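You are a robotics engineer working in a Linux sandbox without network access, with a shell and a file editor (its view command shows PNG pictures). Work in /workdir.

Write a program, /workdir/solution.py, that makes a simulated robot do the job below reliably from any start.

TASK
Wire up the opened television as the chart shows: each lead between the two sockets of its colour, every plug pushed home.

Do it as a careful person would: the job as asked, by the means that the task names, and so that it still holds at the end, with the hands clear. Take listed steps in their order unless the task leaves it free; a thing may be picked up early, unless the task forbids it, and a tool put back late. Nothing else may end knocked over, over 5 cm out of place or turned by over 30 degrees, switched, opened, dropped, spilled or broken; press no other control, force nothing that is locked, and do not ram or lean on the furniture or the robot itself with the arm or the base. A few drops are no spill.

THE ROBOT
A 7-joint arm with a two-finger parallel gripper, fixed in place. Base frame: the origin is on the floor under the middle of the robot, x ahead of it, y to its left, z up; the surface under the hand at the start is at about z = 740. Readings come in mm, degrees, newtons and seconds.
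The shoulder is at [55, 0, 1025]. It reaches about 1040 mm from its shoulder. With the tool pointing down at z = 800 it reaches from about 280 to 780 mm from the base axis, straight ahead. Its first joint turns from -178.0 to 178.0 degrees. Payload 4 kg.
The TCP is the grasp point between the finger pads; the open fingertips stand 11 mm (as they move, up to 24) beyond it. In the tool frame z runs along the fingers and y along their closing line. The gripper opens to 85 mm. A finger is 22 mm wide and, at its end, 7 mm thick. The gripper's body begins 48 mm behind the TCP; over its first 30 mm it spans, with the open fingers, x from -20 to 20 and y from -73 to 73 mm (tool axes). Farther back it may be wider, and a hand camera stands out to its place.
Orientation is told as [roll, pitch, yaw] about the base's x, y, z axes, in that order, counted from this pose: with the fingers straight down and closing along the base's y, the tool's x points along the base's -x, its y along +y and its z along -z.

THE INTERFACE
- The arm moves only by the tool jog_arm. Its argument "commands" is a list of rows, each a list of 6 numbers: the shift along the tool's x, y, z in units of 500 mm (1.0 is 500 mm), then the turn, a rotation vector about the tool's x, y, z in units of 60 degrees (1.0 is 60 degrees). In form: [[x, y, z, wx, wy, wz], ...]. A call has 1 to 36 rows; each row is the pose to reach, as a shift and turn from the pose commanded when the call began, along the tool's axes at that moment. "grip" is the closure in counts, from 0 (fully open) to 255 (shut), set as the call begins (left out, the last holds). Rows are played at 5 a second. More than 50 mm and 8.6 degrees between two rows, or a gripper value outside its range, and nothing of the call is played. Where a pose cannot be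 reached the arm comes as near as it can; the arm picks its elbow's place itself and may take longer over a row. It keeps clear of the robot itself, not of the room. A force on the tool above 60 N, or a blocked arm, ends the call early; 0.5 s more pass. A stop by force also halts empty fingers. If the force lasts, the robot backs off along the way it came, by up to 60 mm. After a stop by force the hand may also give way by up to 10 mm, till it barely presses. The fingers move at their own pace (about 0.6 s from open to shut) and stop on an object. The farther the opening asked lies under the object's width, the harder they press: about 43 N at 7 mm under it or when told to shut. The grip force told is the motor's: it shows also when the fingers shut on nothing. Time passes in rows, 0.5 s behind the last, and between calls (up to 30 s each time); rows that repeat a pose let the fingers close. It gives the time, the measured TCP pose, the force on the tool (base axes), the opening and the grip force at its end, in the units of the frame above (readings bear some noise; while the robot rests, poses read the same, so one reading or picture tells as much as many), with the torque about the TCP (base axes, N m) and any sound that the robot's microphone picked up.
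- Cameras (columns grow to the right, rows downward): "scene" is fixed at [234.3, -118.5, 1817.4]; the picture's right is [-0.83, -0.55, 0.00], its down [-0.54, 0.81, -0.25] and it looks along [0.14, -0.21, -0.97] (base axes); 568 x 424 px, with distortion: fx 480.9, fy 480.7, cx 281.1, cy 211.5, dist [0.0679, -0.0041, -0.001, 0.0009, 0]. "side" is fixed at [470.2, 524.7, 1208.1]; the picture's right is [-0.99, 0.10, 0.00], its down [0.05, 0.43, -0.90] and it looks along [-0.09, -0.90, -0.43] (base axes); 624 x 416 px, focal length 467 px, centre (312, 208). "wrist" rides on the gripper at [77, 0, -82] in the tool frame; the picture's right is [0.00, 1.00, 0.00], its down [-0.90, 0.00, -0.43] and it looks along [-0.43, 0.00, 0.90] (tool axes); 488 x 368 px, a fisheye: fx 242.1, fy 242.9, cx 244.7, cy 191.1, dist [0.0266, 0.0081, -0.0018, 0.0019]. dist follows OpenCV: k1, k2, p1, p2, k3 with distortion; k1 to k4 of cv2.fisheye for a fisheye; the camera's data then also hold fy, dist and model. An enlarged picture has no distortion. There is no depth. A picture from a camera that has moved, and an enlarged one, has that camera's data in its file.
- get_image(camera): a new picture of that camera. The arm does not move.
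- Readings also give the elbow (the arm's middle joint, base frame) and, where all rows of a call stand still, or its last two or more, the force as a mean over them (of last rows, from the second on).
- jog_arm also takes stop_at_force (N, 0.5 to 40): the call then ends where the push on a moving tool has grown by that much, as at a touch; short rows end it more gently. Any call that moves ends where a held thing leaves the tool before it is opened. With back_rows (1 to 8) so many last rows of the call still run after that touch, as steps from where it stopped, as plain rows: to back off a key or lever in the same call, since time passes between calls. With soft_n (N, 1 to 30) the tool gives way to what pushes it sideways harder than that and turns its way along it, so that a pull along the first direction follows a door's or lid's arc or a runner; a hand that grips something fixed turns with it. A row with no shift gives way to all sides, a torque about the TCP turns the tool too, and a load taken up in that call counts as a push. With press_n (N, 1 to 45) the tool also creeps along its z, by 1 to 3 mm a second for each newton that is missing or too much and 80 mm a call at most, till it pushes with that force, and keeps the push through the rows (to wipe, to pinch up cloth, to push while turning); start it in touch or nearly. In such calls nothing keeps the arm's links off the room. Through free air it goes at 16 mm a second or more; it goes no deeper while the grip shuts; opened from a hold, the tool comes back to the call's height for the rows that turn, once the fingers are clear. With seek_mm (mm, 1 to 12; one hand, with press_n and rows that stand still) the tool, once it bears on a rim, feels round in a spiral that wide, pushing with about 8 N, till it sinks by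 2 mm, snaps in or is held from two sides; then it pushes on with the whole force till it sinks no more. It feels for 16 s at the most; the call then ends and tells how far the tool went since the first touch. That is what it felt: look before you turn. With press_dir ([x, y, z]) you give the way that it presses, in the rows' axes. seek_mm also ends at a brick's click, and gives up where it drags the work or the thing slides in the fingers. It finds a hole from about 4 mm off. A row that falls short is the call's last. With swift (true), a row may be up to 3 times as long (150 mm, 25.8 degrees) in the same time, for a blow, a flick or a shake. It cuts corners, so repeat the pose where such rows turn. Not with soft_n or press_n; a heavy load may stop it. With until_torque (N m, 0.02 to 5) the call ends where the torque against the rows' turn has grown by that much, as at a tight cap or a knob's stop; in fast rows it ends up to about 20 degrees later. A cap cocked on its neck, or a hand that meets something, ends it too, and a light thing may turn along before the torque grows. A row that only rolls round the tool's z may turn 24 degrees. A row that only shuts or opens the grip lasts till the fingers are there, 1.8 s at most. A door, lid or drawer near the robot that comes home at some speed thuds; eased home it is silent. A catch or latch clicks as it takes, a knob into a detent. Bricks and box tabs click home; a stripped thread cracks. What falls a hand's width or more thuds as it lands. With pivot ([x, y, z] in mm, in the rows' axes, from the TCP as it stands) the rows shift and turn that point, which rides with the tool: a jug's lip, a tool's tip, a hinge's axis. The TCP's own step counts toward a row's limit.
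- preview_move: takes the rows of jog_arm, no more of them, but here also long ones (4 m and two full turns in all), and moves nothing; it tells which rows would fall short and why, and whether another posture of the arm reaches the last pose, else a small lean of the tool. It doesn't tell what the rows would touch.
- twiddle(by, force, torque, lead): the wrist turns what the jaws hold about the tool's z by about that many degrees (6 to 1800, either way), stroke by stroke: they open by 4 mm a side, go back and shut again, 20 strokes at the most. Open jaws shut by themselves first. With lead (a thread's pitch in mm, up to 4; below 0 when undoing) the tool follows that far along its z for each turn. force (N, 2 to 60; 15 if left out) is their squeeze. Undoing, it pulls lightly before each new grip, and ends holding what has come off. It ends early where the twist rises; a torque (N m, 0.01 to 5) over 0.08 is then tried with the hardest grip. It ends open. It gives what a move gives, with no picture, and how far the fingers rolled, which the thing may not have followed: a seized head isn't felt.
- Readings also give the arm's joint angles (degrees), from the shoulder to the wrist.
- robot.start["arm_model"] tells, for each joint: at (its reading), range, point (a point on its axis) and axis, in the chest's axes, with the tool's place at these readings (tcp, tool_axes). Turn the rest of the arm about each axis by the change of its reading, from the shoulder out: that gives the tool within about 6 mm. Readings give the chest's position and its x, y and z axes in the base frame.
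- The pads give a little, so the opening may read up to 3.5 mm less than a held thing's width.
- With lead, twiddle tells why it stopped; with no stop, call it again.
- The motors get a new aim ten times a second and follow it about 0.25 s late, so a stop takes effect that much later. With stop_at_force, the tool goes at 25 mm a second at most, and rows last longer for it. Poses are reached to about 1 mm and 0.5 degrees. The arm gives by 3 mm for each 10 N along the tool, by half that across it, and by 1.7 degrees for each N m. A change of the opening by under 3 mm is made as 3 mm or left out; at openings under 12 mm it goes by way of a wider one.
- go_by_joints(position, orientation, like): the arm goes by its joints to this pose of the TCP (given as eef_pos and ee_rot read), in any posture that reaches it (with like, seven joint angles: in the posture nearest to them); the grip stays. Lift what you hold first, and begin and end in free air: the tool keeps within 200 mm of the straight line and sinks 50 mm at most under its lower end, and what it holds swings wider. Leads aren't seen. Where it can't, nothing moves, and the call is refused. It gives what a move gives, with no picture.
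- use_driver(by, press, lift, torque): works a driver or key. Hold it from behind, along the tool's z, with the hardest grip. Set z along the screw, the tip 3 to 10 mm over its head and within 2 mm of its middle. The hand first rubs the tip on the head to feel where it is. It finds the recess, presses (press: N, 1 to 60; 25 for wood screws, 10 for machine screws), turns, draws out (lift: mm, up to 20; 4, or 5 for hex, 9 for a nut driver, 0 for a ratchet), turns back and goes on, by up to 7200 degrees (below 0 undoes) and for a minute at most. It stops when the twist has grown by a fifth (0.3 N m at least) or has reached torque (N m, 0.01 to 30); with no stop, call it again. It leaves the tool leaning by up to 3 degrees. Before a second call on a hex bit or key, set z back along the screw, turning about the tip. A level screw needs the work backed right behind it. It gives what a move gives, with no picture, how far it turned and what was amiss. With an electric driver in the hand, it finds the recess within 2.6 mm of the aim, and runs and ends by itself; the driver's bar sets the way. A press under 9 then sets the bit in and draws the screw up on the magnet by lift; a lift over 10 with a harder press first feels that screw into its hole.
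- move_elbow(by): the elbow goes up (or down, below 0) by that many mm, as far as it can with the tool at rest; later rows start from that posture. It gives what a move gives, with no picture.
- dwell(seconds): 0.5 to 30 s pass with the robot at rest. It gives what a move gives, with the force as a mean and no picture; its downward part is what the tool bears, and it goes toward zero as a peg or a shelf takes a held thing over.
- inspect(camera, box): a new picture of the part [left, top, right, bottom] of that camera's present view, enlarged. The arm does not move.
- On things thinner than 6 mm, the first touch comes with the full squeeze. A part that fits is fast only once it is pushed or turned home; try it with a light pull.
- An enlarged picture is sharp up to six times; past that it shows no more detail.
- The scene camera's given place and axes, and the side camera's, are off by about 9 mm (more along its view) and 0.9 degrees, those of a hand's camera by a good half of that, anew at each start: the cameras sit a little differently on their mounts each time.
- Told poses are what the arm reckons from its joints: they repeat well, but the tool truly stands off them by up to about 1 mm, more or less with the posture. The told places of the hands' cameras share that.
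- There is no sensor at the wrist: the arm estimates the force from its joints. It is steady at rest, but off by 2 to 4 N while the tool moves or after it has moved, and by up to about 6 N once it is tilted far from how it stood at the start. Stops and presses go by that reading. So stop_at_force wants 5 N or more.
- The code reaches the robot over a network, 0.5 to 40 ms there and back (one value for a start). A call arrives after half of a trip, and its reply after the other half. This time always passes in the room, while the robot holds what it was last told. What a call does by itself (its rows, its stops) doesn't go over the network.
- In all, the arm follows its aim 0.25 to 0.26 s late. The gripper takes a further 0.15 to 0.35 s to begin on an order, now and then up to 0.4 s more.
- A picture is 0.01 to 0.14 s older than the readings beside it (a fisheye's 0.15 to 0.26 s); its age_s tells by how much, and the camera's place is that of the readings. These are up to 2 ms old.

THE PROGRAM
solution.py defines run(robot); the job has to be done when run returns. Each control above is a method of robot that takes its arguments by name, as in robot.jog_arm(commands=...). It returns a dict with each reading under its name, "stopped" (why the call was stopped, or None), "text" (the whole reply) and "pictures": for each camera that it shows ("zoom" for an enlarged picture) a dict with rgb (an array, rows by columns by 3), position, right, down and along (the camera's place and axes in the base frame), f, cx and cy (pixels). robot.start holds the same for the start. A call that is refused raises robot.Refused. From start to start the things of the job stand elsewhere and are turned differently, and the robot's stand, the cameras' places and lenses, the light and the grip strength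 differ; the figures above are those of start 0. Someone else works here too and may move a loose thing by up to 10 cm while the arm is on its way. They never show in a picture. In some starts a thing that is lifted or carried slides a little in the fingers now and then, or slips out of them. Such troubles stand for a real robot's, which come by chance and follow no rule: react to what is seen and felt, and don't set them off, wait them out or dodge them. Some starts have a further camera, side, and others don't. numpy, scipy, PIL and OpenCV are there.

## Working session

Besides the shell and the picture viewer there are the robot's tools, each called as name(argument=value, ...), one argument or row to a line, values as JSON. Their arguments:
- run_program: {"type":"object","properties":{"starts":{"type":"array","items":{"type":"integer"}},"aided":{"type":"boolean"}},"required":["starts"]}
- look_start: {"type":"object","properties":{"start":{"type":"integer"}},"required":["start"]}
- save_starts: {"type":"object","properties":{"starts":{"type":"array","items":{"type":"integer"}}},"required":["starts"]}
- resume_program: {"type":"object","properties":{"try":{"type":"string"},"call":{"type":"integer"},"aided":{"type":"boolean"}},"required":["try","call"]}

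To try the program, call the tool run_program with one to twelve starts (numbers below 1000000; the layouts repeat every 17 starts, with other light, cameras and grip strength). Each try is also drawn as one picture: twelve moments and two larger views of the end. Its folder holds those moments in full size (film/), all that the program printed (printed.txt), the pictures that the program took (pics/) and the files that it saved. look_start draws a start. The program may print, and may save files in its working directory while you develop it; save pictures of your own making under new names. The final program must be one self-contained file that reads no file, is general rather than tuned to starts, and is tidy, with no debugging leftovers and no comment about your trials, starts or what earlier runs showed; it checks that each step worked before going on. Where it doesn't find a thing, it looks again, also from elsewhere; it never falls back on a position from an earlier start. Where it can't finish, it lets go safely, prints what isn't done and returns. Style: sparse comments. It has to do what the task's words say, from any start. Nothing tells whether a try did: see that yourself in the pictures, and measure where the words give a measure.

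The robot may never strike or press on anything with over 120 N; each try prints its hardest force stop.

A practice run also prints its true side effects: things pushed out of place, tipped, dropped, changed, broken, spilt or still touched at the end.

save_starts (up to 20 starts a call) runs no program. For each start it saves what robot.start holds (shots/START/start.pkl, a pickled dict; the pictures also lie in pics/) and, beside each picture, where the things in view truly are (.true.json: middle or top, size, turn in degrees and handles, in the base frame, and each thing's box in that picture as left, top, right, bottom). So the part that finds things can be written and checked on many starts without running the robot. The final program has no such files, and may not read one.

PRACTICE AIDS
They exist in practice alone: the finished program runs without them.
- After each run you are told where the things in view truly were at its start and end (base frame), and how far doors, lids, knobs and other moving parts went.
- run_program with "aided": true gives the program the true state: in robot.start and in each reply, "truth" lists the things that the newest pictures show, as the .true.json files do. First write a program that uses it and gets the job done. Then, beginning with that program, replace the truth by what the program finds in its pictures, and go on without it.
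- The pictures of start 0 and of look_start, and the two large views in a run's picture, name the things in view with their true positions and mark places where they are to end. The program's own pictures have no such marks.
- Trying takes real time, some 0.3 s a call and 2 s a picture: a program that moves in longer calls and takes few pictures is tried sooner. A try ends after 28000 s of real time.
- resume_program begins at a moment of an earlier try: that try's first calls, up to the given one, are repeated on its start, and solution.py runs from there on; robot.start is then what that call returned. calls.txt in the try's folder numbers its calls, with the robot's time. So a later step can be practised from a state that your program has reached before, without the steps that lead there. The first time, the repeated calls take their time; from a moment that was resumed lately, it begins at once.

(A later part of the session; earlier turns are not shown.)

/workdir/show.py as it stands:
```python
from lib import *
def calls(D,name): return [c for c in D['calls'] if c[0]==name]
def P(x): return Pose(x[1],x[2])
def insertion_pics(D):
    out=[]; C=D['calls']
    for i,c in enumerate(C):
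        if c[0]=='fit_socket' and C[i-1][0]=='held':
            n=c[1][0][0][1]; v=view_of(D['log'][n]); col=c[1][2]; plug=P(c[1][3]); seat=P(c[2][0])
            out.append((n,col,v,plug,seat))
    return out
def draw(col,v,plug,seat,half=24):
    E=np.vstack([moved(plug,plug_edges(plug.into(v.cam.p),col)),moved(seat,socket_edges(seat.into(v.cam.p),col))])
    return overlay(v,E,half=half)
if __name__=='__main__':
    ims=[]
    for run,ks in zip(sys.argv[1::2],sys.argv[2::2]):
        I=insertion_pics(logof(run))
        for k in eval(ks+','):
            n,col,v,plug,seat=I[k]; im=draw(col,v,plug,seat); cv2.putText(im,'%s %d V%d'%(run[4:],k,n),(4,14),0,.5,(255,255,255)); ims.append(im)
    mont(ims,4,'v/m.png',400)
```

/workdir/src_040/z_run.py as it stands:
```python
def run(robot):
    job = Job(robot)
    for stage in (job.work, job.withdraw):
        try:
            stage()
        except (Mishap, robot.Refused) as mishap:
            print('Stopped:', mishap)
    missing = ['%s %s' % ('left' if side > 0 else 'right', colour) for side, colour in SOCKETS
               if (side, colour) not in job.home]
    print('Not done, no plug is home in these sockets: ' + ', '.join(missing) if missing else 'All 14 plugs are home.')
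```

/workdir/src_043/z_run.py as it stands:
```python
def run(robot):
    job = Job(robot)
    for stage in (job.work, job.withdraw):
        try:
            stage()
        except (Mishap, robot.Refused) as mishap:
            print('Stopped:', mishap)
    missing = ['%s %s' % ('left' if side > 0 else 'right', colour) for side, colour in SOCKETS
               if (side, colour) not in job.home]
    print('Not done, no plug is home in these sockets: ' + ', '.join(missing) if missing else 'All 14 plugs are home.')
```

run_program(
  starts=[40800,40801,40802,40803,40804,40805,40806,40807,40808,40809,40810,40811],
)

```text
start 40800: the program ran to its end; ended at 674 s after 461 calls; force stops 0; side effects: none; picture: runs/044_start40800/film.png
truly, at the start (base frame, mm): red lead middle [491.0, -131.0, 743.0]; red plug middle [418.0, -49.0, 746.0], turned 41.0 degrees; red plug middle [564.0, -215.0, 746.0], turned -139.0 degrees; green lead middle [648.0, -139.0, 743.0]; green plug middle [541.0, -110.0, 747.0], turned 76.0 degrees; green plug middle [753.0, -172.0, 746.0], turned -108.0 degrees; orange lead middle [567.0, -122.0, 743.0]; orange plug middle [489.0, -44.0, 746.0], turned 46.0 degrees; orange plug middle [643.0, -202.0, 746.0], turned -136.0 degrees; purple lead middle [615.0, -13.0, 743.0]; purple plug middle [526.0, 54.0, 746.0], turned 53.0 degrees; purple plug middle [702.0, -80.0, 746.0], turned -127.0 degrees; yellow lead middle [134.0, -487.0, 743.0]; yellow plug middle [58.0, -407.0, 746.0], turned 44.0 degrees; yellow plug middle [210.0, -568.0, 746.0], turned -136.0 degrees; blue lead middle [225.0, -567.0, 744.0]
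truly, at the end (base frame, mm): red lead middle [376.0, -386.0, 778.0]; red plug middle [345.0, -470.0, 785.0], turned 135.0 degrees; red plug middle [443.0, -318.0, 785.0], turned -45.0 degrees; green lead middle [296.0, -301.0, 778.0]; green plug middle [363.0, -238.0, 784.0], turned -44.0 degrees; green plug middle [211.0, -335.0, 785.0], turned 135.0 degrees; orange lead middle [403.0, -414.0, 778.0]; orange plug middle [372.0, -497.0, 785.0], turned 135.0 degrees; orange plug middle [470.0, -345.0, 784.0], turned -45.0 degrees; purple lead middle [323.0, -325.0, 777.0]; purple plug middle [389.0, -264.0, 785.0], turned -44.0 degrees; purple plug middle [237.0, -362.0, 784.0], turned 135.0 degrees; yellow lead middle [341.0, -350.0, 778.0]; yellow plug middle [291.0, -416.0, 785.0], turned 135.0 degrees; yellow plug middle [416.0, -291.0, 785.0], turned -44.0 degrees; blue lead middle [409.0, -409.0, 778.0]
Trying again: the blue lead was lost or caught on the way
All 14 plugs are home.

start 40801: the program ran to its end; ended at 659 s after 457 calls; force stops 0; side effects: none; picture: runs/044_start40801/film.png
truly, at the start (base frame, mm): red lead middle [388.0, 223.0, 743.0]; red plug middle [277.0, 226.0, 746.0], turned 88.0 degrees; red plug middle [498.0, 219.0, 746.0], turned -92.0 degrees; green lead middle [424.0, 297.0, 743.0]; green plug middle [313.0, 293.0, 746.0], turned 92.0 degrees; green plug middle [534.0, 302.0, 746.0], turned -88.0 degrees; orange lead middle [479.0, 373.0, 743.0]; orange plug middle [376.0, 414.0, 746.0], turned 68.0 degrees; orange plug middle [581.0, 332.0, 746.0], turned -112.0 degrees; purple lead middle [409.0, 374.0, 744.0]; purple plug middle [299.0, 363.0, 746.0], turned 96.0 degrees; purple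 plug middle [519.0, 385.0, 747.0], turned -84.0 degrees; yellow lead middle [393.0, -349.0, 743.0]; yellow plug middle [282.0, -341.0, 746.0], turned 85.0 degrees; yellow plug middle [503.0, -361.0, 746.0], turned -99.0 degrees; blue lead middle [500.0, -408.0, 744.0]
truly, at the end (base frame, mm): red lead middle [439.0, -57.0, 778.0]; red plug middle [476.0, -138.0, 784.0], turned -180.0 degrees; red plug middle [438.0, 38.0, 785.0], turned 0.0 degrees; green lead middle [311.0, -51.0, 777.0]; green plug middle [324.0, 38.0, 785.0], turned 1.0 degrees; green plug middle [286.0, -138.0, 785.0], turned -179.0 degrees; orange lead middle [512.0, -40.0, 778.0]; orange plug middle [514.0, -138.0, 784.0], turned 180.0 degrees; orange plug middle [476.0, 38.0, 785.0], turned 0.0 degrees; purple lead middle [359.0, -52.0, 777.0]; purple plug middle [362.0, 38.0, 785.0], turned 1.0 degrees; purple plug middle [324.0, -138.0, 785.0], turned 180.0 degrees; yellow lead middle [393.0, -55.0, 778.0]; yellow plug middle [400.0, 38.0, 785.0], turned 1.0 degrees; yellow plug middle [400.0, -138.0, 785.0], turned -180.0 degrees; blue lead middle [476.0, -50.0, 778.0]
All 14 plugs are home.

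start 40802: the program ran to its end; ended at 686 s after 474 calls; force stops 0; side effects: none; picture: runs/044_start40802/film.png
truly, at the start (base frame, mm): red lead middle [500.0, -65.0, 743.0]; red plug middle [452.0, 34.0, 746.0], turned 31.0 degrees; red plug middle [531.0, -171.0, 747.0], turned -168.0 degrees; green lead middle [488.0, -61.0, 745.0]; green plug middle [388.0, -14.0, 746.0], turned 64.0 degrees; green plug middle [588.0, -110.0, 747.0], turned -116.0 degrees; orange lead middle [549.0, -158.0, 746.0]; orange plug middle [465.0, -87.0, 747.0], turned 52.0 degrees; orange plug middle [625.0, -238.0, 746.0], turned -139.0 degrees; purple lead middle [679.0, -54.0, 743.0]; purple plug middle [617.0, 37.0, 746.0], turned 34.0 degrees; purple plug middle [741.0, -146.0, 746.0], turned -146.0 degrees; yellow lead middle [81.0, -528.0, 743.0]; yellow plug middle [57.0, -420.0, 746.0], turned 12.0 degrees; yellow plug middle [103.0, -636.0, 746.0], turned -168.0 degrees; blue lead middle [192.0, -550.0, 743.0]
truly, at the end (base frame, mm): red lead middle [341.0, -350.0, 778.0]; red plug middle [310.0, -434.0, 784.0], turned 136.0 degrees; red plug middle [408.0, -283.0, 785.0], turned -45.0 degrees; green lead middle [255.0, -256.0, 777.0]; green plug middle [327.0, -202.0, 784.0], turned -44.0 degrees; green plug middle [175.0, -300.0, 784.0], turned 136.0 degrees; orange lead middle [367.0, -378.0, 778.0]; orange plug middle [336.0, -461.0, 784.0], turned 135.0 degrees; orange plug middle [435.0, -309.0, 784.0], turned -45.0 degrees; purple lead middle [288.0, -290.0, 777.0]; purple plug middle [354.0, -229.0, 784.0], turned -44.0 degrees; purple plug middle [202.0, -327.0, 785.0], turned 135.0 degrees; yellow lead middle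 [310.0, -317.0, 778.0]; yellow plug middle [381.0, -256.0, 785.0], turned -44.0 degrees; yellow plug middle [256.0, -381.0, 785.0], turned 135.0 degrees; blue lead middle [373.0, -372.0, 778.0]
All 14 plugs are home.

start 40803: the program ran to its end; ended at 652 s after 444 calls; force stops 0; side effects: none; picture: runs/044_start40803/film.png
truly, at the start (base frame, mm): red lead middle [362.0, 283.0, 744.0]; red plug middle [252.0, 288.0, 746.0], turned 86.0 degrees; red plug middle [473.0, 279.0, 747.0], turned -91.0 degrees; green lead middle [428.0, 281.0, 743.0]; green plug middle [325.0, 322.0, 746.0], turned 68.0 degrees; green plug middle [530.0, 239.0, 746.0], turned -111.0 degrees; orange lead middle [364.0, 366.0, 744.0]; orange plug middle [257.0, 339.0, 746.0], turned 104.0 degrees; orange plug middle [471.0, 392.0, 747.0], turned -76.0 degrees; purple lead middle [433.0, 384.0, 743.0]; purple plug middle [333.0, 432.0, 746.0], turned 65.0 degrees; purple plug middle [532.0, 337.0, 746.0], turned -115.0 degrees; yellow lead middle [399.0, -284.0, 743.0]; yellow plug middle [289.0, -289.0, 746.0], turned 93.0 degrees; yellow plug middle [510.0, -279.0, 746.0], turned -87.0 degrees; blue lead middle [511.0, -293.0, 743.0]
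truly, at the end (base frame, mm): red lead middle [439.0, -7.0, 778.0]; red plug middle [476.0, -88.0, 784.0], turned -180.0 degrees; red plug middle [438.0, 88.0, 785.0], turned -1.0 degrees; green lead middle [317.0, -1.0, 778.0]; green plug middle [324.0, 88.0, 784.0], turned 0.0 degrees; green plug middle [286.0, -88.0, 785.0], turned 180.0 degrees; orange lead middle [511.0, 10.0, 778.0]; orange plug middle [514.0, -88.0, 785.0], turned 179.0 degrees; orange plug middle [476.0, 88.0, 785.0], turned 0.0 degrees; purple lead middle [352.0, 0.0, 778.0]; purple plug middle [362.0, 88.0, 785.0], turned 1.0 degrees; purple plug middle [324.0, -88.0, 785.0], turned -180.0 degrees; yellow lead middle [393.0, -4.0, 778.0]; yellow plug middle [400.0, 88.0, 785.0], turned 1.0 degrees; yellow plug middle [400.0, -88.0, 785.0], turned -180.0 degrees; blue lead middle [476.0, 0.0, 778.0]
All 14 plugs are home.

start 40804: the program ran to its end; ended at 642 s after 445 calls; force stops 0; side effects: none; picture: runs/044_start40804/film.png
truly, at the start (base frame, mm): red lead middle [498.0, -195.0, 743.0]; red plug middle [426.0, -111.0, 746.0], turned 40.0 degrees; red plug middle [569.0, -279.0, 746.0], turned -140.0 degrees; green lead middle [580.0, -171.0, 744.0]; green plug middle [488.0, -110.0, 747.0], turned 59.0 degrees; green plug middle [671.0, -234.0, 746.0], turned -125.0 degrees; orange lead middle [526.0, -37.0, 743.0]; orange plug middle [464.0, 55.0, 746.0], turned 34.0 degrees; orange plug middle [588.0, -128.0, 746.0], turned -146.0 degrees; purple lead middle [503.0, -106.0, 743.0]; purple plug middle [442.0, -14.0, 746.0], turned 33.0 degrees; purple plug middle [561.0, -200.0, 746.0], turned -148.0 degrees; yellow lead middle [104.0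, -579.0, 743.0]; yellow plug middle [48.0, -483.0, 746.0], turned 30.0 degrees; yellow plug middle [159.0, -675.0, 746.0], turned -150.0 degrees; blue lead middle [179.0, -605.0, 743.0]
truly, at the end (base frame, mm): red lead middle [306.0, -386.0, 778.0]; red plug middle [274.0, -470.0, 785.0], turned 135.0 degrees; red plug middle [372.0, -318.0, 785.0], turned -45.0 degrees; green lead middle [219.0, -291.0, 777.0]; green plug middle [292.0, -237.0, 785.0], turned -44.0 degrees; green plug middle [140.0, -335.0, 784.0], turned 135.0 degrees; orange lead middle [368.0, -427.0, 777.0]; orange plug middle [399.0, -345.0, 784.0], turned -45.0 degrees; orange plug middle [301.0, -497.0, 784.0], turned 134.0 degrees; purple lead middle [253.0, -326.0, 777.0]; purple plug middle [319.0, -264.0, 785.0], turned -43.0 degrees; purple plug middle [167.0, -362.0, 784.0], turned 135.0 degrees; yellow lead middle [275.0, -352.0, 778.0]; yellow plug middle [346.0, -291.0, 785.0], turned -44.0 degrees; yellow plug middle [220.0, -416.0, 785.0], turned 135.0 degrees; blue lead middle [337.0, -407.0, 777.0]
All 14 plugs are home.

start 40805: the program ran to its end; ended at 645 s after 442 calls; force stops 0; side effects: none; picture: runs/044_start40805/film.png
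truly, at the start (base frame, mm): red lead middle [437.0, -133.0, 743.0]; red plug middle [346.0, -70.0, 746.0], turned 55.0 degrees; red plug middle [527.0, -197.0, 746.0], turned -125.0 degrees; green lead middle [554.0, -142.0, 743.0]; green plug middle [479.0, -61.0, 746.0], turned 44.0 degrees; green plug middle [630.0, -222.0, 746.0], turned -134.0 degrees; orange lead middle [501.0, -111.0, 745.0]; orange plug middle [401.0, -63.0, 746.0], turned 60.0 degrees; orange plug middle [605.0, -144.0, 747.0], turned -100.0 degrees; purple lead middle [651.0, -60.0, 743.0]; purple plug middle [581.0, 26.0, 746.0], turned 39.0 degrees; purple plug middle [720.0, -146.0, 746.0], turned -141.0 degrees; yellow lead middle [59.0, -584.0, 743.0]; yellow plug middle [30.0, -477.0, 746.0], turned 15.0 degrees; yellow plug middle [88.0, -691.0, 746.0], turned -165.0 degrees; blue lead middle [105.0, -642.0, 745.0]
truly, at the end (base frame, mm): red lead middle [341.0, -401.0, 778.0]; red plug middle [372.0, -318.0, 784.0], turned -45.0 degrees; red plug middle [275.0, -470.0, 785.0], turned 134.0 degrees; green lead middle [218.0, -291.0, 777.0]; green plug middle [292.0, -237.0, 784.0], turned -45.0 degrees; green plug middle [140.0, -336.0, 784.0], turned 135.0 degrees; orange lead middle [368.0, -425.0, 778.0]; orange plug middle [301.0, -497.0, 784.0], turned 135.0 degrees; orange plug middle [399.0, -345.0, 785.0], turned -45.0 degrees; purple lead middle [251.0, -323.0, 777.0]; purple plug middle [319.0, -264.0, 784.0], turned -45.0 degrees; purple plug middle [166.0, -362.0, 785.0], turned 135.0 degrees; yellow lead middle [299.0, -366.0, 778.0]; yellow plug middle [346.0, -291.0, 784.0], turned -45.0 degrees; yellow plug middle [220.0, -416.0, 785.0], turned 135.0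 degrees; blue lead middle [337.0, -408.0, 778.0]
All 14 plugs are home.

start 40806: the program ran to its end; ended at 638 s after 439 calls; force stops 0; side effects: none; picture: runs/044_start40806/film.png
truly, at the start (base frame, mm): red lead middle [490.0, 303.0, 743.0]; red plug middle [399.0, 366.0, 747.0], turned 57.0 degrees; red plug middle [581.0, 242.0, 746.0], turned -121.0 degrees; green lead middle [483.0, 314.0, 745.0]; green plug middle [375.0, 288.0, 747.0], turned 103.0 degrees; green plug middle [590.0, 340.0, 747.0], turned -77.0 degrees; orange lead middle [415.0, 376.0, 743.0]; orange plug middle [304.0, 377.0, 746.0], turned 89.0 degrees; orange plug middle [525.0, 373.0, 746.0], turned -91.0 degrees; purple lead middle [399.0, 436.0, 743.0]; purple plug middle [291.0, 462.0, 746.0], turned 76.0 degrees; purple plug middle [506.0, 410.0, 746.0], turned -104.0 degrees; yellow lead middle [447.0, -259.0, 743.0]; yellow plug middle [339.0, -282.0, 746.0], turned 102.0 degrees; yellow plug middle [555.0, -238.0, 746.0], turned -79.0 degrees; blue lead middle [419.0, -354.0, 743.0]
truly, at the end (base frame, mm): red lead middle [439.0, -7.0, 778.0]; red plug middle [476.0, -88.0, 785.0], turned -180.0 degrees; red plug middle [438.0, 88.0, 784.0], turned 0.0 degrees; green lead middle [309.0, -1.0, 777.0]; green plug middle [324.0, 88.0, 784.0], turned 1.0 degrees; green plug middle [286.0, -88.0, 785.0], turned -179.0 degrees; orange lead middle [512.0, 10.0, 778.0]; orange plug middle [514.0, -88.0, 785.0], turned 180.0 degrees; orange plug middle [476.0, 88.0, 785.0], turned 1.0 degrees; purple lead middle [359.0, -1.0, 777.0]; purple plug middle [362.0, 88.0, 784.0], turned 1.0 degrees; purple plug middle [324.0, -88.0, 785.0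], turned 180.0 degrees; yellow lead middle [393.0, -5.0, 778.0]; yellow plug middle [400.0, 88.0, 784.0], turned 1.0 degrees; yellow plug middle [400.0, -88.0, 785.0], turned -180.0 degrees; blue lead middle [475.0, 1.0, 777.0]
All 14 plugs are home.

start 40807: the program ran to its end; ended at 656 s after 456 calls; force stops 0; side effects: none; picture: runs/044_start40807/film.png
truly, at the start (base frame, mm): red lead middle [484.0, 280.0, 745.0]; red plug middle [375.0, 299.0, 747.0], turned 80.0 degrees; red plug middle [593.0, 263.0, 746.0], turned -97.0 degrees; green lead middle [462.0, 310.0, 743.0]; green plug middle [369.0, 250.0, 746.0], turned 122.0 degrees; green plug middle [556.0, 369.0, 746.0], turned -58.0 degrees; orange lead middle [465.0, 417.0, 743.0]; orange plug middle [355.0, 423.0, 746.0], turned 86.0 degrees; orange plug middle [575.0, 409.0, 746.0], turned -94.0 degrees; purple lead middle [471.0, 482.0, 743.0]; purple plug middle [361.0, 470.0, 746.0], turned 96.0 degrees; purple plug middle [581.0, 493.0, 746.0], turned -84.0 degrees; yellow lead middle [441.0, -320.0, 743.0]; yellow plug middle [335.0, -287.0, 746.0], turned 73.0 degrees; yellow plug middle [546.0, -354.0, 746.0], turned -107.0 degrees; blue lead middle [493.0, -288.0, 743.0]
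truly, at the end (base frame, mm): red lead middle [439.0, -7.0, 778.0]; red plug middle [476.0, -88.0, 784.0], turned -180.0 degrees; red plug middle [438.0, 88.0, 785.0], turned 0.0 degrees; green lead middle [314.0, -1.0, 777.0]; green plug middle [324.0, 88.0, 785.0], turned 1.0 degrees; green plug middle [286.0, -88.0, 784.0], turned -180.0 degrees; orange lead middle [511.0, 10.0, 777.0]; orange plug middle [514.0, -88.0, 784.0], turned 179.0 degrees; orange plug middle [476.0, 88.0, 784.0], turned 0.0 degrees; purple lead middle [352.0, 0.0, 777.0]; purple plug middle [362.0, 88.0, 784.0], turned 0.0 degrees; purple plug middle [324.0, -88.0, 784.0], turned -180.0 degrees; yellow lead middle [393.0, -4.0, 778.0]; yellow plug middle [400.0, 88.0, 784.0], turned 1.0 degrees; yellow plug middle [400.0, -88.0, 784.0], turned -180.0 degrees; blue lead middle [474.0, 1.0, 777.0]
Trying again: the yellow lead was lost or caught on the way
All 14 plugs are home.

start 40808: the program ran to its end; ended at 670 s after 470 calls; force stops 0; side effects: none; picture: runs/044_start40808/film.png
truly, at the start (base frame, mm): red lead middle [499.0, -207.0, 743.0]; red plug middle [424.0, -126.0, 746.0], turned 43.0 degrees; red plug middle [574.0, -288.0, 746.0], turned -137.0 degrees; green lead middle [539.0, -163.0, 743.0]; green plug middle [448.0, -100.0, 746.0], turned 55.0 degrees; green plug middle [629.0, -227.0, 746.0], turned -125.0 degrees; orange lead middle [540.0, -51.0, 743.0]; orange plug middle [465.0, 30.0, 746.0], turned 42.0 degrees; orange plug middle [614.0, -133.0, 746.0], turned -138.0 degrees; purple lead middle [607.0, -55.0, 743.0]; purple plug middle [533.0, 28.0, 746.0], turned 41.0 degrees; purple plug middle [679.0, -138.0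, 746.0], turned -139.0 degrees; yellow lead middle [131.0, -633.0, 743.0]; yellow plug middle [72.0, -539.0, 746.0], turned 32.0 degrees; yellow plug middle [188.0, -727.0, 746.0], turned -148.0 degrees; blue lead middle [94.0, -680.0, 743.0]
truly, at the end (base frame, mm): red lead middle [342.0, -400.0, 779.0]; red plug middle [274.0, -470.0, 784.0], turned 135.0 degrees; red plug middle [372.0, -318.0, 784.0], turned -45.0 degrees; green lead middle [219.0, -292.0, 777.0]; green plug middle [292.0, -237.0, 784.0], turned -44.0 degrees; green plug middle [140.0, -335.0, 785.0], turned 136.0 degrees; orange lead middle [332.0, -413.0, 777.0]; orange plug middle [301.0, -497.0, 785.0], turned 136.0 degrees; orange plug middle [399.0, -345.0, 784.0], turned -46.0 degrees; purple lead middle [253.0, -326.0, 777.0]; purple plug middle [319.0, -264.0, 784.0], turned -44.0 degrees; purple plug middle [167.0, -362.0, 784.0], turned 135.0 degrees; yellow lead middle [291.0, -358.0, 777.0]; yellow plug middle [346.0, -291.0, 784.0], turned -44.0 degrees; yellow plug middle [221.0, -416.0, 784.0], turned 135.0 degrees; blue lead middle [339.0, -412.0, 789.0]
Trying again: the blue plug sits badly in the fingers
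All 14 plugs are home.

start 40809: the program ran to its end; ended at 686 s after 461 calls; force stops 0; side effects: none; picture: runs/044_start40809/film.png
truly, at the start (base frame, mm): red lead middle [666.0, -181.0, 743.0]; red plug middle [590.0, -100.0, 746.0], turned 43.0 degrees; red plug middle [742.0, -261.0, 746.0], turned -136.0 degrees; green lead middle [795.0, -130.0, 743.0]; green plug middle [708.0, -62.0, 746.0], turned 49.0 degrees; green plug middle [886.0, -191.0, 746.0], turned -122.0 degrees; orange lead middle [748.0, -145.0, 743.0]; orange plug middle [675.0, -63.0, 746.0], turned 34.0 degrees; orange plug middle [836.0, -211.0, 746.0], turned -120.0 degrees; purple lead middle [887.0, -83.0, 743.0]; purple plug middle [786.0, -40.0, 746.0], turned 67.0 degrees; purple plug middle [989.0, -128.0, 746.0], turned -113.0 degrees; yellow lead middle [366.0, -641.0, 743.0]; yellow plug middle [285.0, -567.0, 746.0], turned 47.0 degrees; yellow plug middle [447.0, -716.0, 746.0], turned -133.0 degrees; blue lead middle [214.0, -571.0, 743.0]
truly, at the end (base frame, mm): red lead middle [554.0, -399.0, 779.0]; red plug middle [486.0, -470.0, 784.0], turned 135.0 degrees; red plug middle [584.0, -318.0, 784.0], turned -45.0 degrees; green lead middle [436.0, -296.0, 778.0]; green plug middle [504.0, -237.0, 784.0], turned -45.0 degrees; green plug middle [352.0, -336.0, 785.0], turned 135.0 degrees; orange lead middle [544.0, -413.0, 777.0]; orange plug middle [513.0, -497.0, 784.0], turned 135.0 degrees; orange plug middle [611.0, -345.0, 784.0], turned -45.0 degrees; purple lead middle [461.0, -320.0, 777.0]; purple plug middle [531.0, -264.0, 784.0], turned -44.0 degrees; purple plug middle [379.0, -362.0, 784.0], turned 135.0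 degrees; yellow lead middle [511.0, -366.0, 777.0]; yellow plug middle [558.0, -291.0, 784.0], turned -45.0 degrees; yellow plug middle [433.0, -416.0, 785.0], turned 135.0 degrees; blue lead middle [549.0, -408.0, 779.0]
All 14 plugs are home.

start 40810: the program ran to its end; ended at 671 s after 457 calls; force stops 0; side effects: none; picture: runs/044_start40810/film.png
truly, at the start (base frame, mm): red lead middle [651.0, -177.0, 743.0]; red plug middle [564.0, -110.0, 746.0], turned 52.0 degrees; red plug middle [738.0, -246.0, 746.0], turned -128.0 degrees; green lead middle [616.0, -94.0, 743.0]; green plug middle [547.0, -8.0, 746.0], turned 39.0 degrees; green plug middle [685.0, -180.0, 746.0], turned -141.0 degrees; orange lead middle [662.0, -60.0, 743.0]; orange plug middle [597.0, 30.0, 746.0], turned 35.0 degrees; orange plug middle [725.0, -150.0, 746.0], turned -145.0 degrees; purple lead middle [736.0, 6.0, 743.0]; purple plug middle [703.0, 112.0, 746.0], turned 17.0 degrees; purple plug middle [768.0, -100.0, 746.0], turned -163.0 degrees; yellow lead middle [186.0, -532.0, 743.0]; yellow plug middle [97.0, -465.0, 746.0], turned 53.0 degrees; yellow plug middle [273.0, -599.0, 746.0], turned -127.0 degrees; blue lead middle [260.0, -552.0, 743.0]
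truly, at the end (base frame, mm): red lead middle [448.0, -363.0, 778.0]; red plug middle [381.0, -434.0, 785.0], turned 134.0 degrees; red plug middle [479.0, -282.0, 785.0], turned -45.0 degrees; green lead middle [326.0, -257.0, 777.0]; green plug middle [398.0, -202.0, 785.0], turned -44.0 degrees; green plug middle [246.0, -300.0, 785.0], turned 136.0 degrees; orange lead middle [475.0, -389.0, 778.0]; orange plug middle [407.0, -461.0, 785.0], turned 134.0 degrees; orange plug middle [505.0, -309.0, 785.0], turned -45.0 degrees; purple lead middle [359.0, -291.0, 778.0]; purple plug middle [425.0, -229.0, 785.0], turned -44.0 degrees; purple plug middle [273.0, -327.0, 785.0], turned 135.0 degrees; yellow lead middle [406.0, -330.0, 778.0]; yellow plug middle [452.0, -256.0, 785.0], turned -45.0 degrees; yellow plug middle [327.0, -381.0, 785.0], turned 135.0 degrees; blue lead middle [443.0, -372.0, 780.0]
All 14 plugs are home.

start 40811: the program ran to its end; ended at 682 s after 465 calls; force stops 0; side effects: none; picture: runs/044_start40811/film.png
truly, at the start (base frame, mm): red lead middle [600.0, -375.0, 745.0]; red plug middle [543.0, -281.0, 747.0], turned 31.0 degrees; red plug middle [657.0, -470.0, 746.0], turned -148.0 degrees; green lead middle [522.0, -313.0, 745.0]; green plug middle [452.0, -228.0, 746.0], turned 42.0 degrees; green plug middle [586.0, -402.0, 755.0], turned -147.0 degrees; orange lead middle [579.0, -333.0, 744.0]; orange plug middle [481.0, -282.0, 747.0], turned 63.0 degrees; orange plug middle [677.0, -385.0, 746.0], turned -118.0 degrees; purple lead middle [691.0, -161.0, 743.0]; purple plug middle [590.0, -116.0, 746.0], turned 66.0 degrees; purple plug middle [791.0, -206.0, 746.0], turned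 -114.0 degrees; yellow lead middle [153.0, -691.0, 743.0]; yellow plug middle [68.0, -619.0, 746.0], turned 50.0 degrees; yellow plug middle [237.0, -762.0, 746.0], turned -130.0 degrees; blue lead middle [142.0, -814.0, 744.0]
truly, at the end (base frame, mm): red lead middle [413.0, -540.0, 778.0]; red plug middle [345.0, -611.0, 784.0], turned 135.0 degrees; red plug middle [443.0, -459.0, 785.0], turned -44.0 degrees; green lead middle [291.0, -434.0, 777.0]; green plug middle [362.0, -379.0, 784.0], turned -44.0 degrees; green plug middle [211.0, -477.0, 784.0], turned 135.0 degrees; orange lead middle [439.0, -567.0, 777.0]; orange plug middle [372.0, -638.0, 784.0], turned 135.0 degrees; orange plug middle [470.0, -486.0, 784.0], turned -45.0 degrees; purple lead middle [324.0, -467.0, 777.0]; purple plug middle [389.0, -405.0, 784.0], turned -44.0 degrees; purple plug middle [238.0, -504.0, 785.0], turned 135.0 degrees; yellow lead middle [370.0, -507.0, 777.0]; yellow plug middle [416.0, -433.0, 785.0], turned -44.0 degrees; yellow plug middle [291.0, -557.0, 784.0], turned 135.0 degrees; blue lead middle [408.0, -548.0, 779.0]
Trying again: there is no room for the fingers beside the orange plug
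All 14 plugs are home.
```

```bash
cd /workdir && cmp solution.py /tmp/sol_before.py && ls runs/044_start40800 runs/044_start40800/film && ls runs/044_start40800/pics | tail -5 && cat last.py
```

```text
runs/044_start40800:
calls.txt
film
film.png
pics
printed.txt
solution.py

runs/044_start40800/film:
00_0s.png
01_29s.png
02_65s.png
03_93s.png
04_119s.png
05_159s.png
06_214s.png
07_274s.png
08_339s.png
09_425s.png
10_554s.png
11_674s.png
502_zoom.png
504_zoom.json
504_zoom.png
506_zoom.json
506_zoom.png
from show import *
ims=[]
for a in sys.argv[2:]:
    run,ns=a.split(':'); D=logof(run)
    for n in eval(ns+','):
        im=view_of(D['log'][n]).rgb[...,::-1].copy(); im=cv2.resize(im,(int(sys.argv[1]),int(sys.argv[1])*im.shape[0]//im.shape[1]),interpolation=cv2.INTER_AREA); cv2.putText(im,'%s V%d'%(run[4:],n%len(D['log'])),(4,14),0,.5,(0,255,255)); ims.append(im)
mont(ims,min(len(ims),max(2,1500//int(sys.argv[1]))),'v/m.png')
```

View /workdir/runs/044_start40808/film.png

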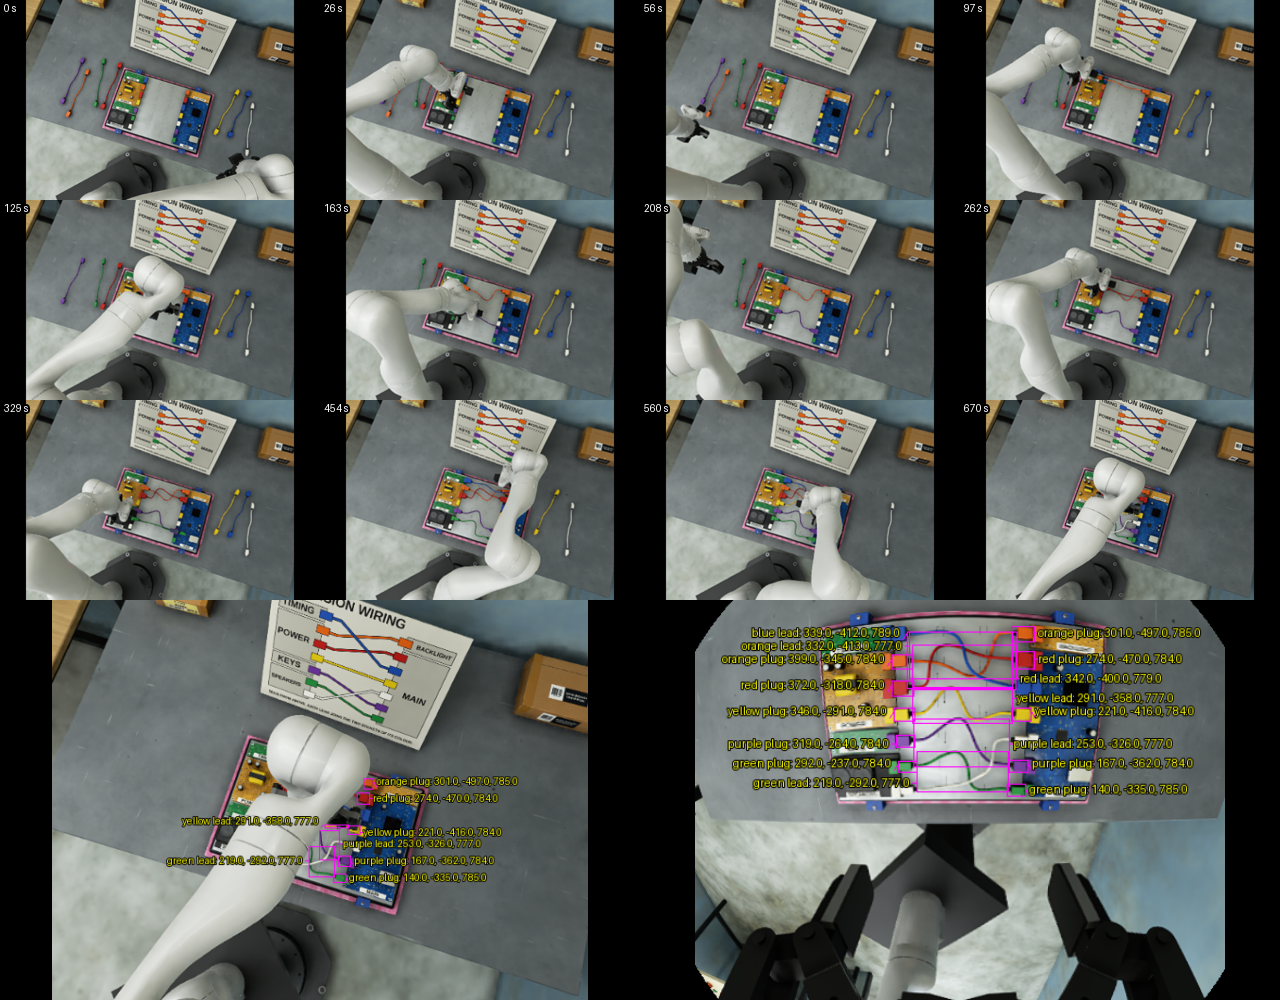

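```bash
cd /workdir && tail -40 runs/044_start40800/calls.txt | cut -c1-170; ls runs/044_start40800/pics | grep png | tail -30 | tr '\n' ' '; grep -n "def " src/h_job.py src/z_run.py
```

```text
422 635.6 s inspect
423 637.0 s jog_arm
424 638.6 s jog_arm
425 640.3 s jog_arm
426 641.6 s jog_arm
427 641.6 s inspect
428 642.8 s jog_arm
429 644.5 s jog_arm
430 646.0 s jog_arm
431 646.0 s inspect
432 647.8 s jog_arm
433 647.9 s inspect
434 649.2 s jog_arm
435 649.2 s inspect
436 650.6 s jog_arm
437 650.6 s inspect
438 652.0 s jog_arm
439 652.0 s inspect
440 653.4 s jog_arm
441 653.4 s inspect
442 654.8 s jog_arm
443 654.8 s inspect
444 656.2 s jog_arm
445 656.2 s inspect
446 661.2 s jog_arm
447 662.5 s jog_arm
448 662.5 s inspect
449 663.9 s jog_arm
450 663.9 s inspect
451 665.3 s jog_arm
452 665.3 s inspect
453 666.7 s jog_arm
454 666.7 s inspect
455 668.1 s jog_arm
456 668.1 s inspect
457 669.5 s jog_arm
458 669.5 s inspect
459 670.9 s jog_arm
460 670.9 s inspect
461 674.3 s jog_arm
421_zoom.png 424_zoom.png 427_zoom.png 429_zoom.png 432_zoom.png 436_zoom.png 442_zoom.png 447_zoom.png 452_zoom.png 455_zoom.png 457_zoom.png 459_zoom.png 463_zoom.png 467_zoom.png 472_zoom.png 476_zoom.png 479_zoom.png 481_zoom.png 483_zoom.png 485_zoom.png 487_zoom.png 489_zoom.png 491_zoom.png 494_zoom.png 496_zoom.png 498_zoom.png 500_zoom.png 502_zoom.png 504_zoom.png 506_zoom.png src/h_job.py:14:    def __init__(self, robot):
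src/h_job.py:19:    def height(self, z):
src/h_job.py:22:    def facing(self, x, y, z, yaw):
src/h_job.py:25:    def seat(self, side, colour):
src/h_job.py:28:    def overhang(self, side, colour):
src/h_job.py:33:    def over_set(self, *points):
src/h_job.py:36:    def plan(self, colour, plug, bumps=NO_BUMPS):
src/h_job.py:39:    def first_side(self, colour):
src/h_job.py:44:    def open_sides(self, colour):
src/h_job.py:47:    def failures(self, colour, plug):
src/h_job.py:51:    def doubt(self, colour, plug):
src/h_job.py:54:    def roll(self, colour, plug):
src/h_job.py:57:    def overview(self, zone):
src/h_job.py:63:    def survey(self, zone, colours):
src/h_job.py:69:        def within(X):
src/h_job.py:75:        def lowered(plug):
src/h_job.py:94:    def glance(self, view):
src/h_job.py:101:    def measure(self, colour, guess, spread):
src/h_job.py:125:    def take(self, colour, plug, grasp):
src/h_job.py:148:    def pinch(self, lead, plug):
src/h_job.py:162:    def held(self, colour, hold, view=None):
src/h_job.py:169:    def clear(self, hand):
src/h_job.py:172:    def carry(self, colour, *goals, **options):
src/h_job.py:179:    def let_go(self, rise=45):
src/h_job.py:187:    def put_down(self):
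src/h_job.py:197:    def set_aside(self, colour, plug, hold, bumps):
src/h_job.py:207:    def lift(self, colour, hold, towards):
src/h_job.py:222:    def lay(self, colour, hold, side):
src/h_job.py:232:    def awkward(self, hand):
src/h_job.py:236:    def take_by_cord(self, lead, plug, side, other=None):
src/h_job.py:252:    def bring(self, colour, hold, side, height, *places):
src/h_job.py:260:    def lay_over(self, colour, hold, side, roll=0):
src/h_job.py:275:    def press(self, way, newtons, rows, tip=None):
src/h_job.py:285:    def push_in(self, seat, hold, forces):
src/h_job.py:296:    def insert(self, colour, hold, side):
src/h_job.py:324:    def gape(self, side, colour):
src/h_job.py:329:    def secure(self, side, colour):
src/h_job.py:349:    def reseat(self, colour, plug):
src/h_job.py:363:    def begin(self, leads):
src/h_job.py:398:    def locate(self, side, colour):
src/h_job.py:411:    def finish(self, colour):
src/h_job.py:437:    def review(self):
src/h_job.py:441:    def step(self, zones):
src/h_job.py:461:    def work(self):
src/h_job.py:473:    def withdraw(self):
src/z_run.py:1:def run(robot):
```

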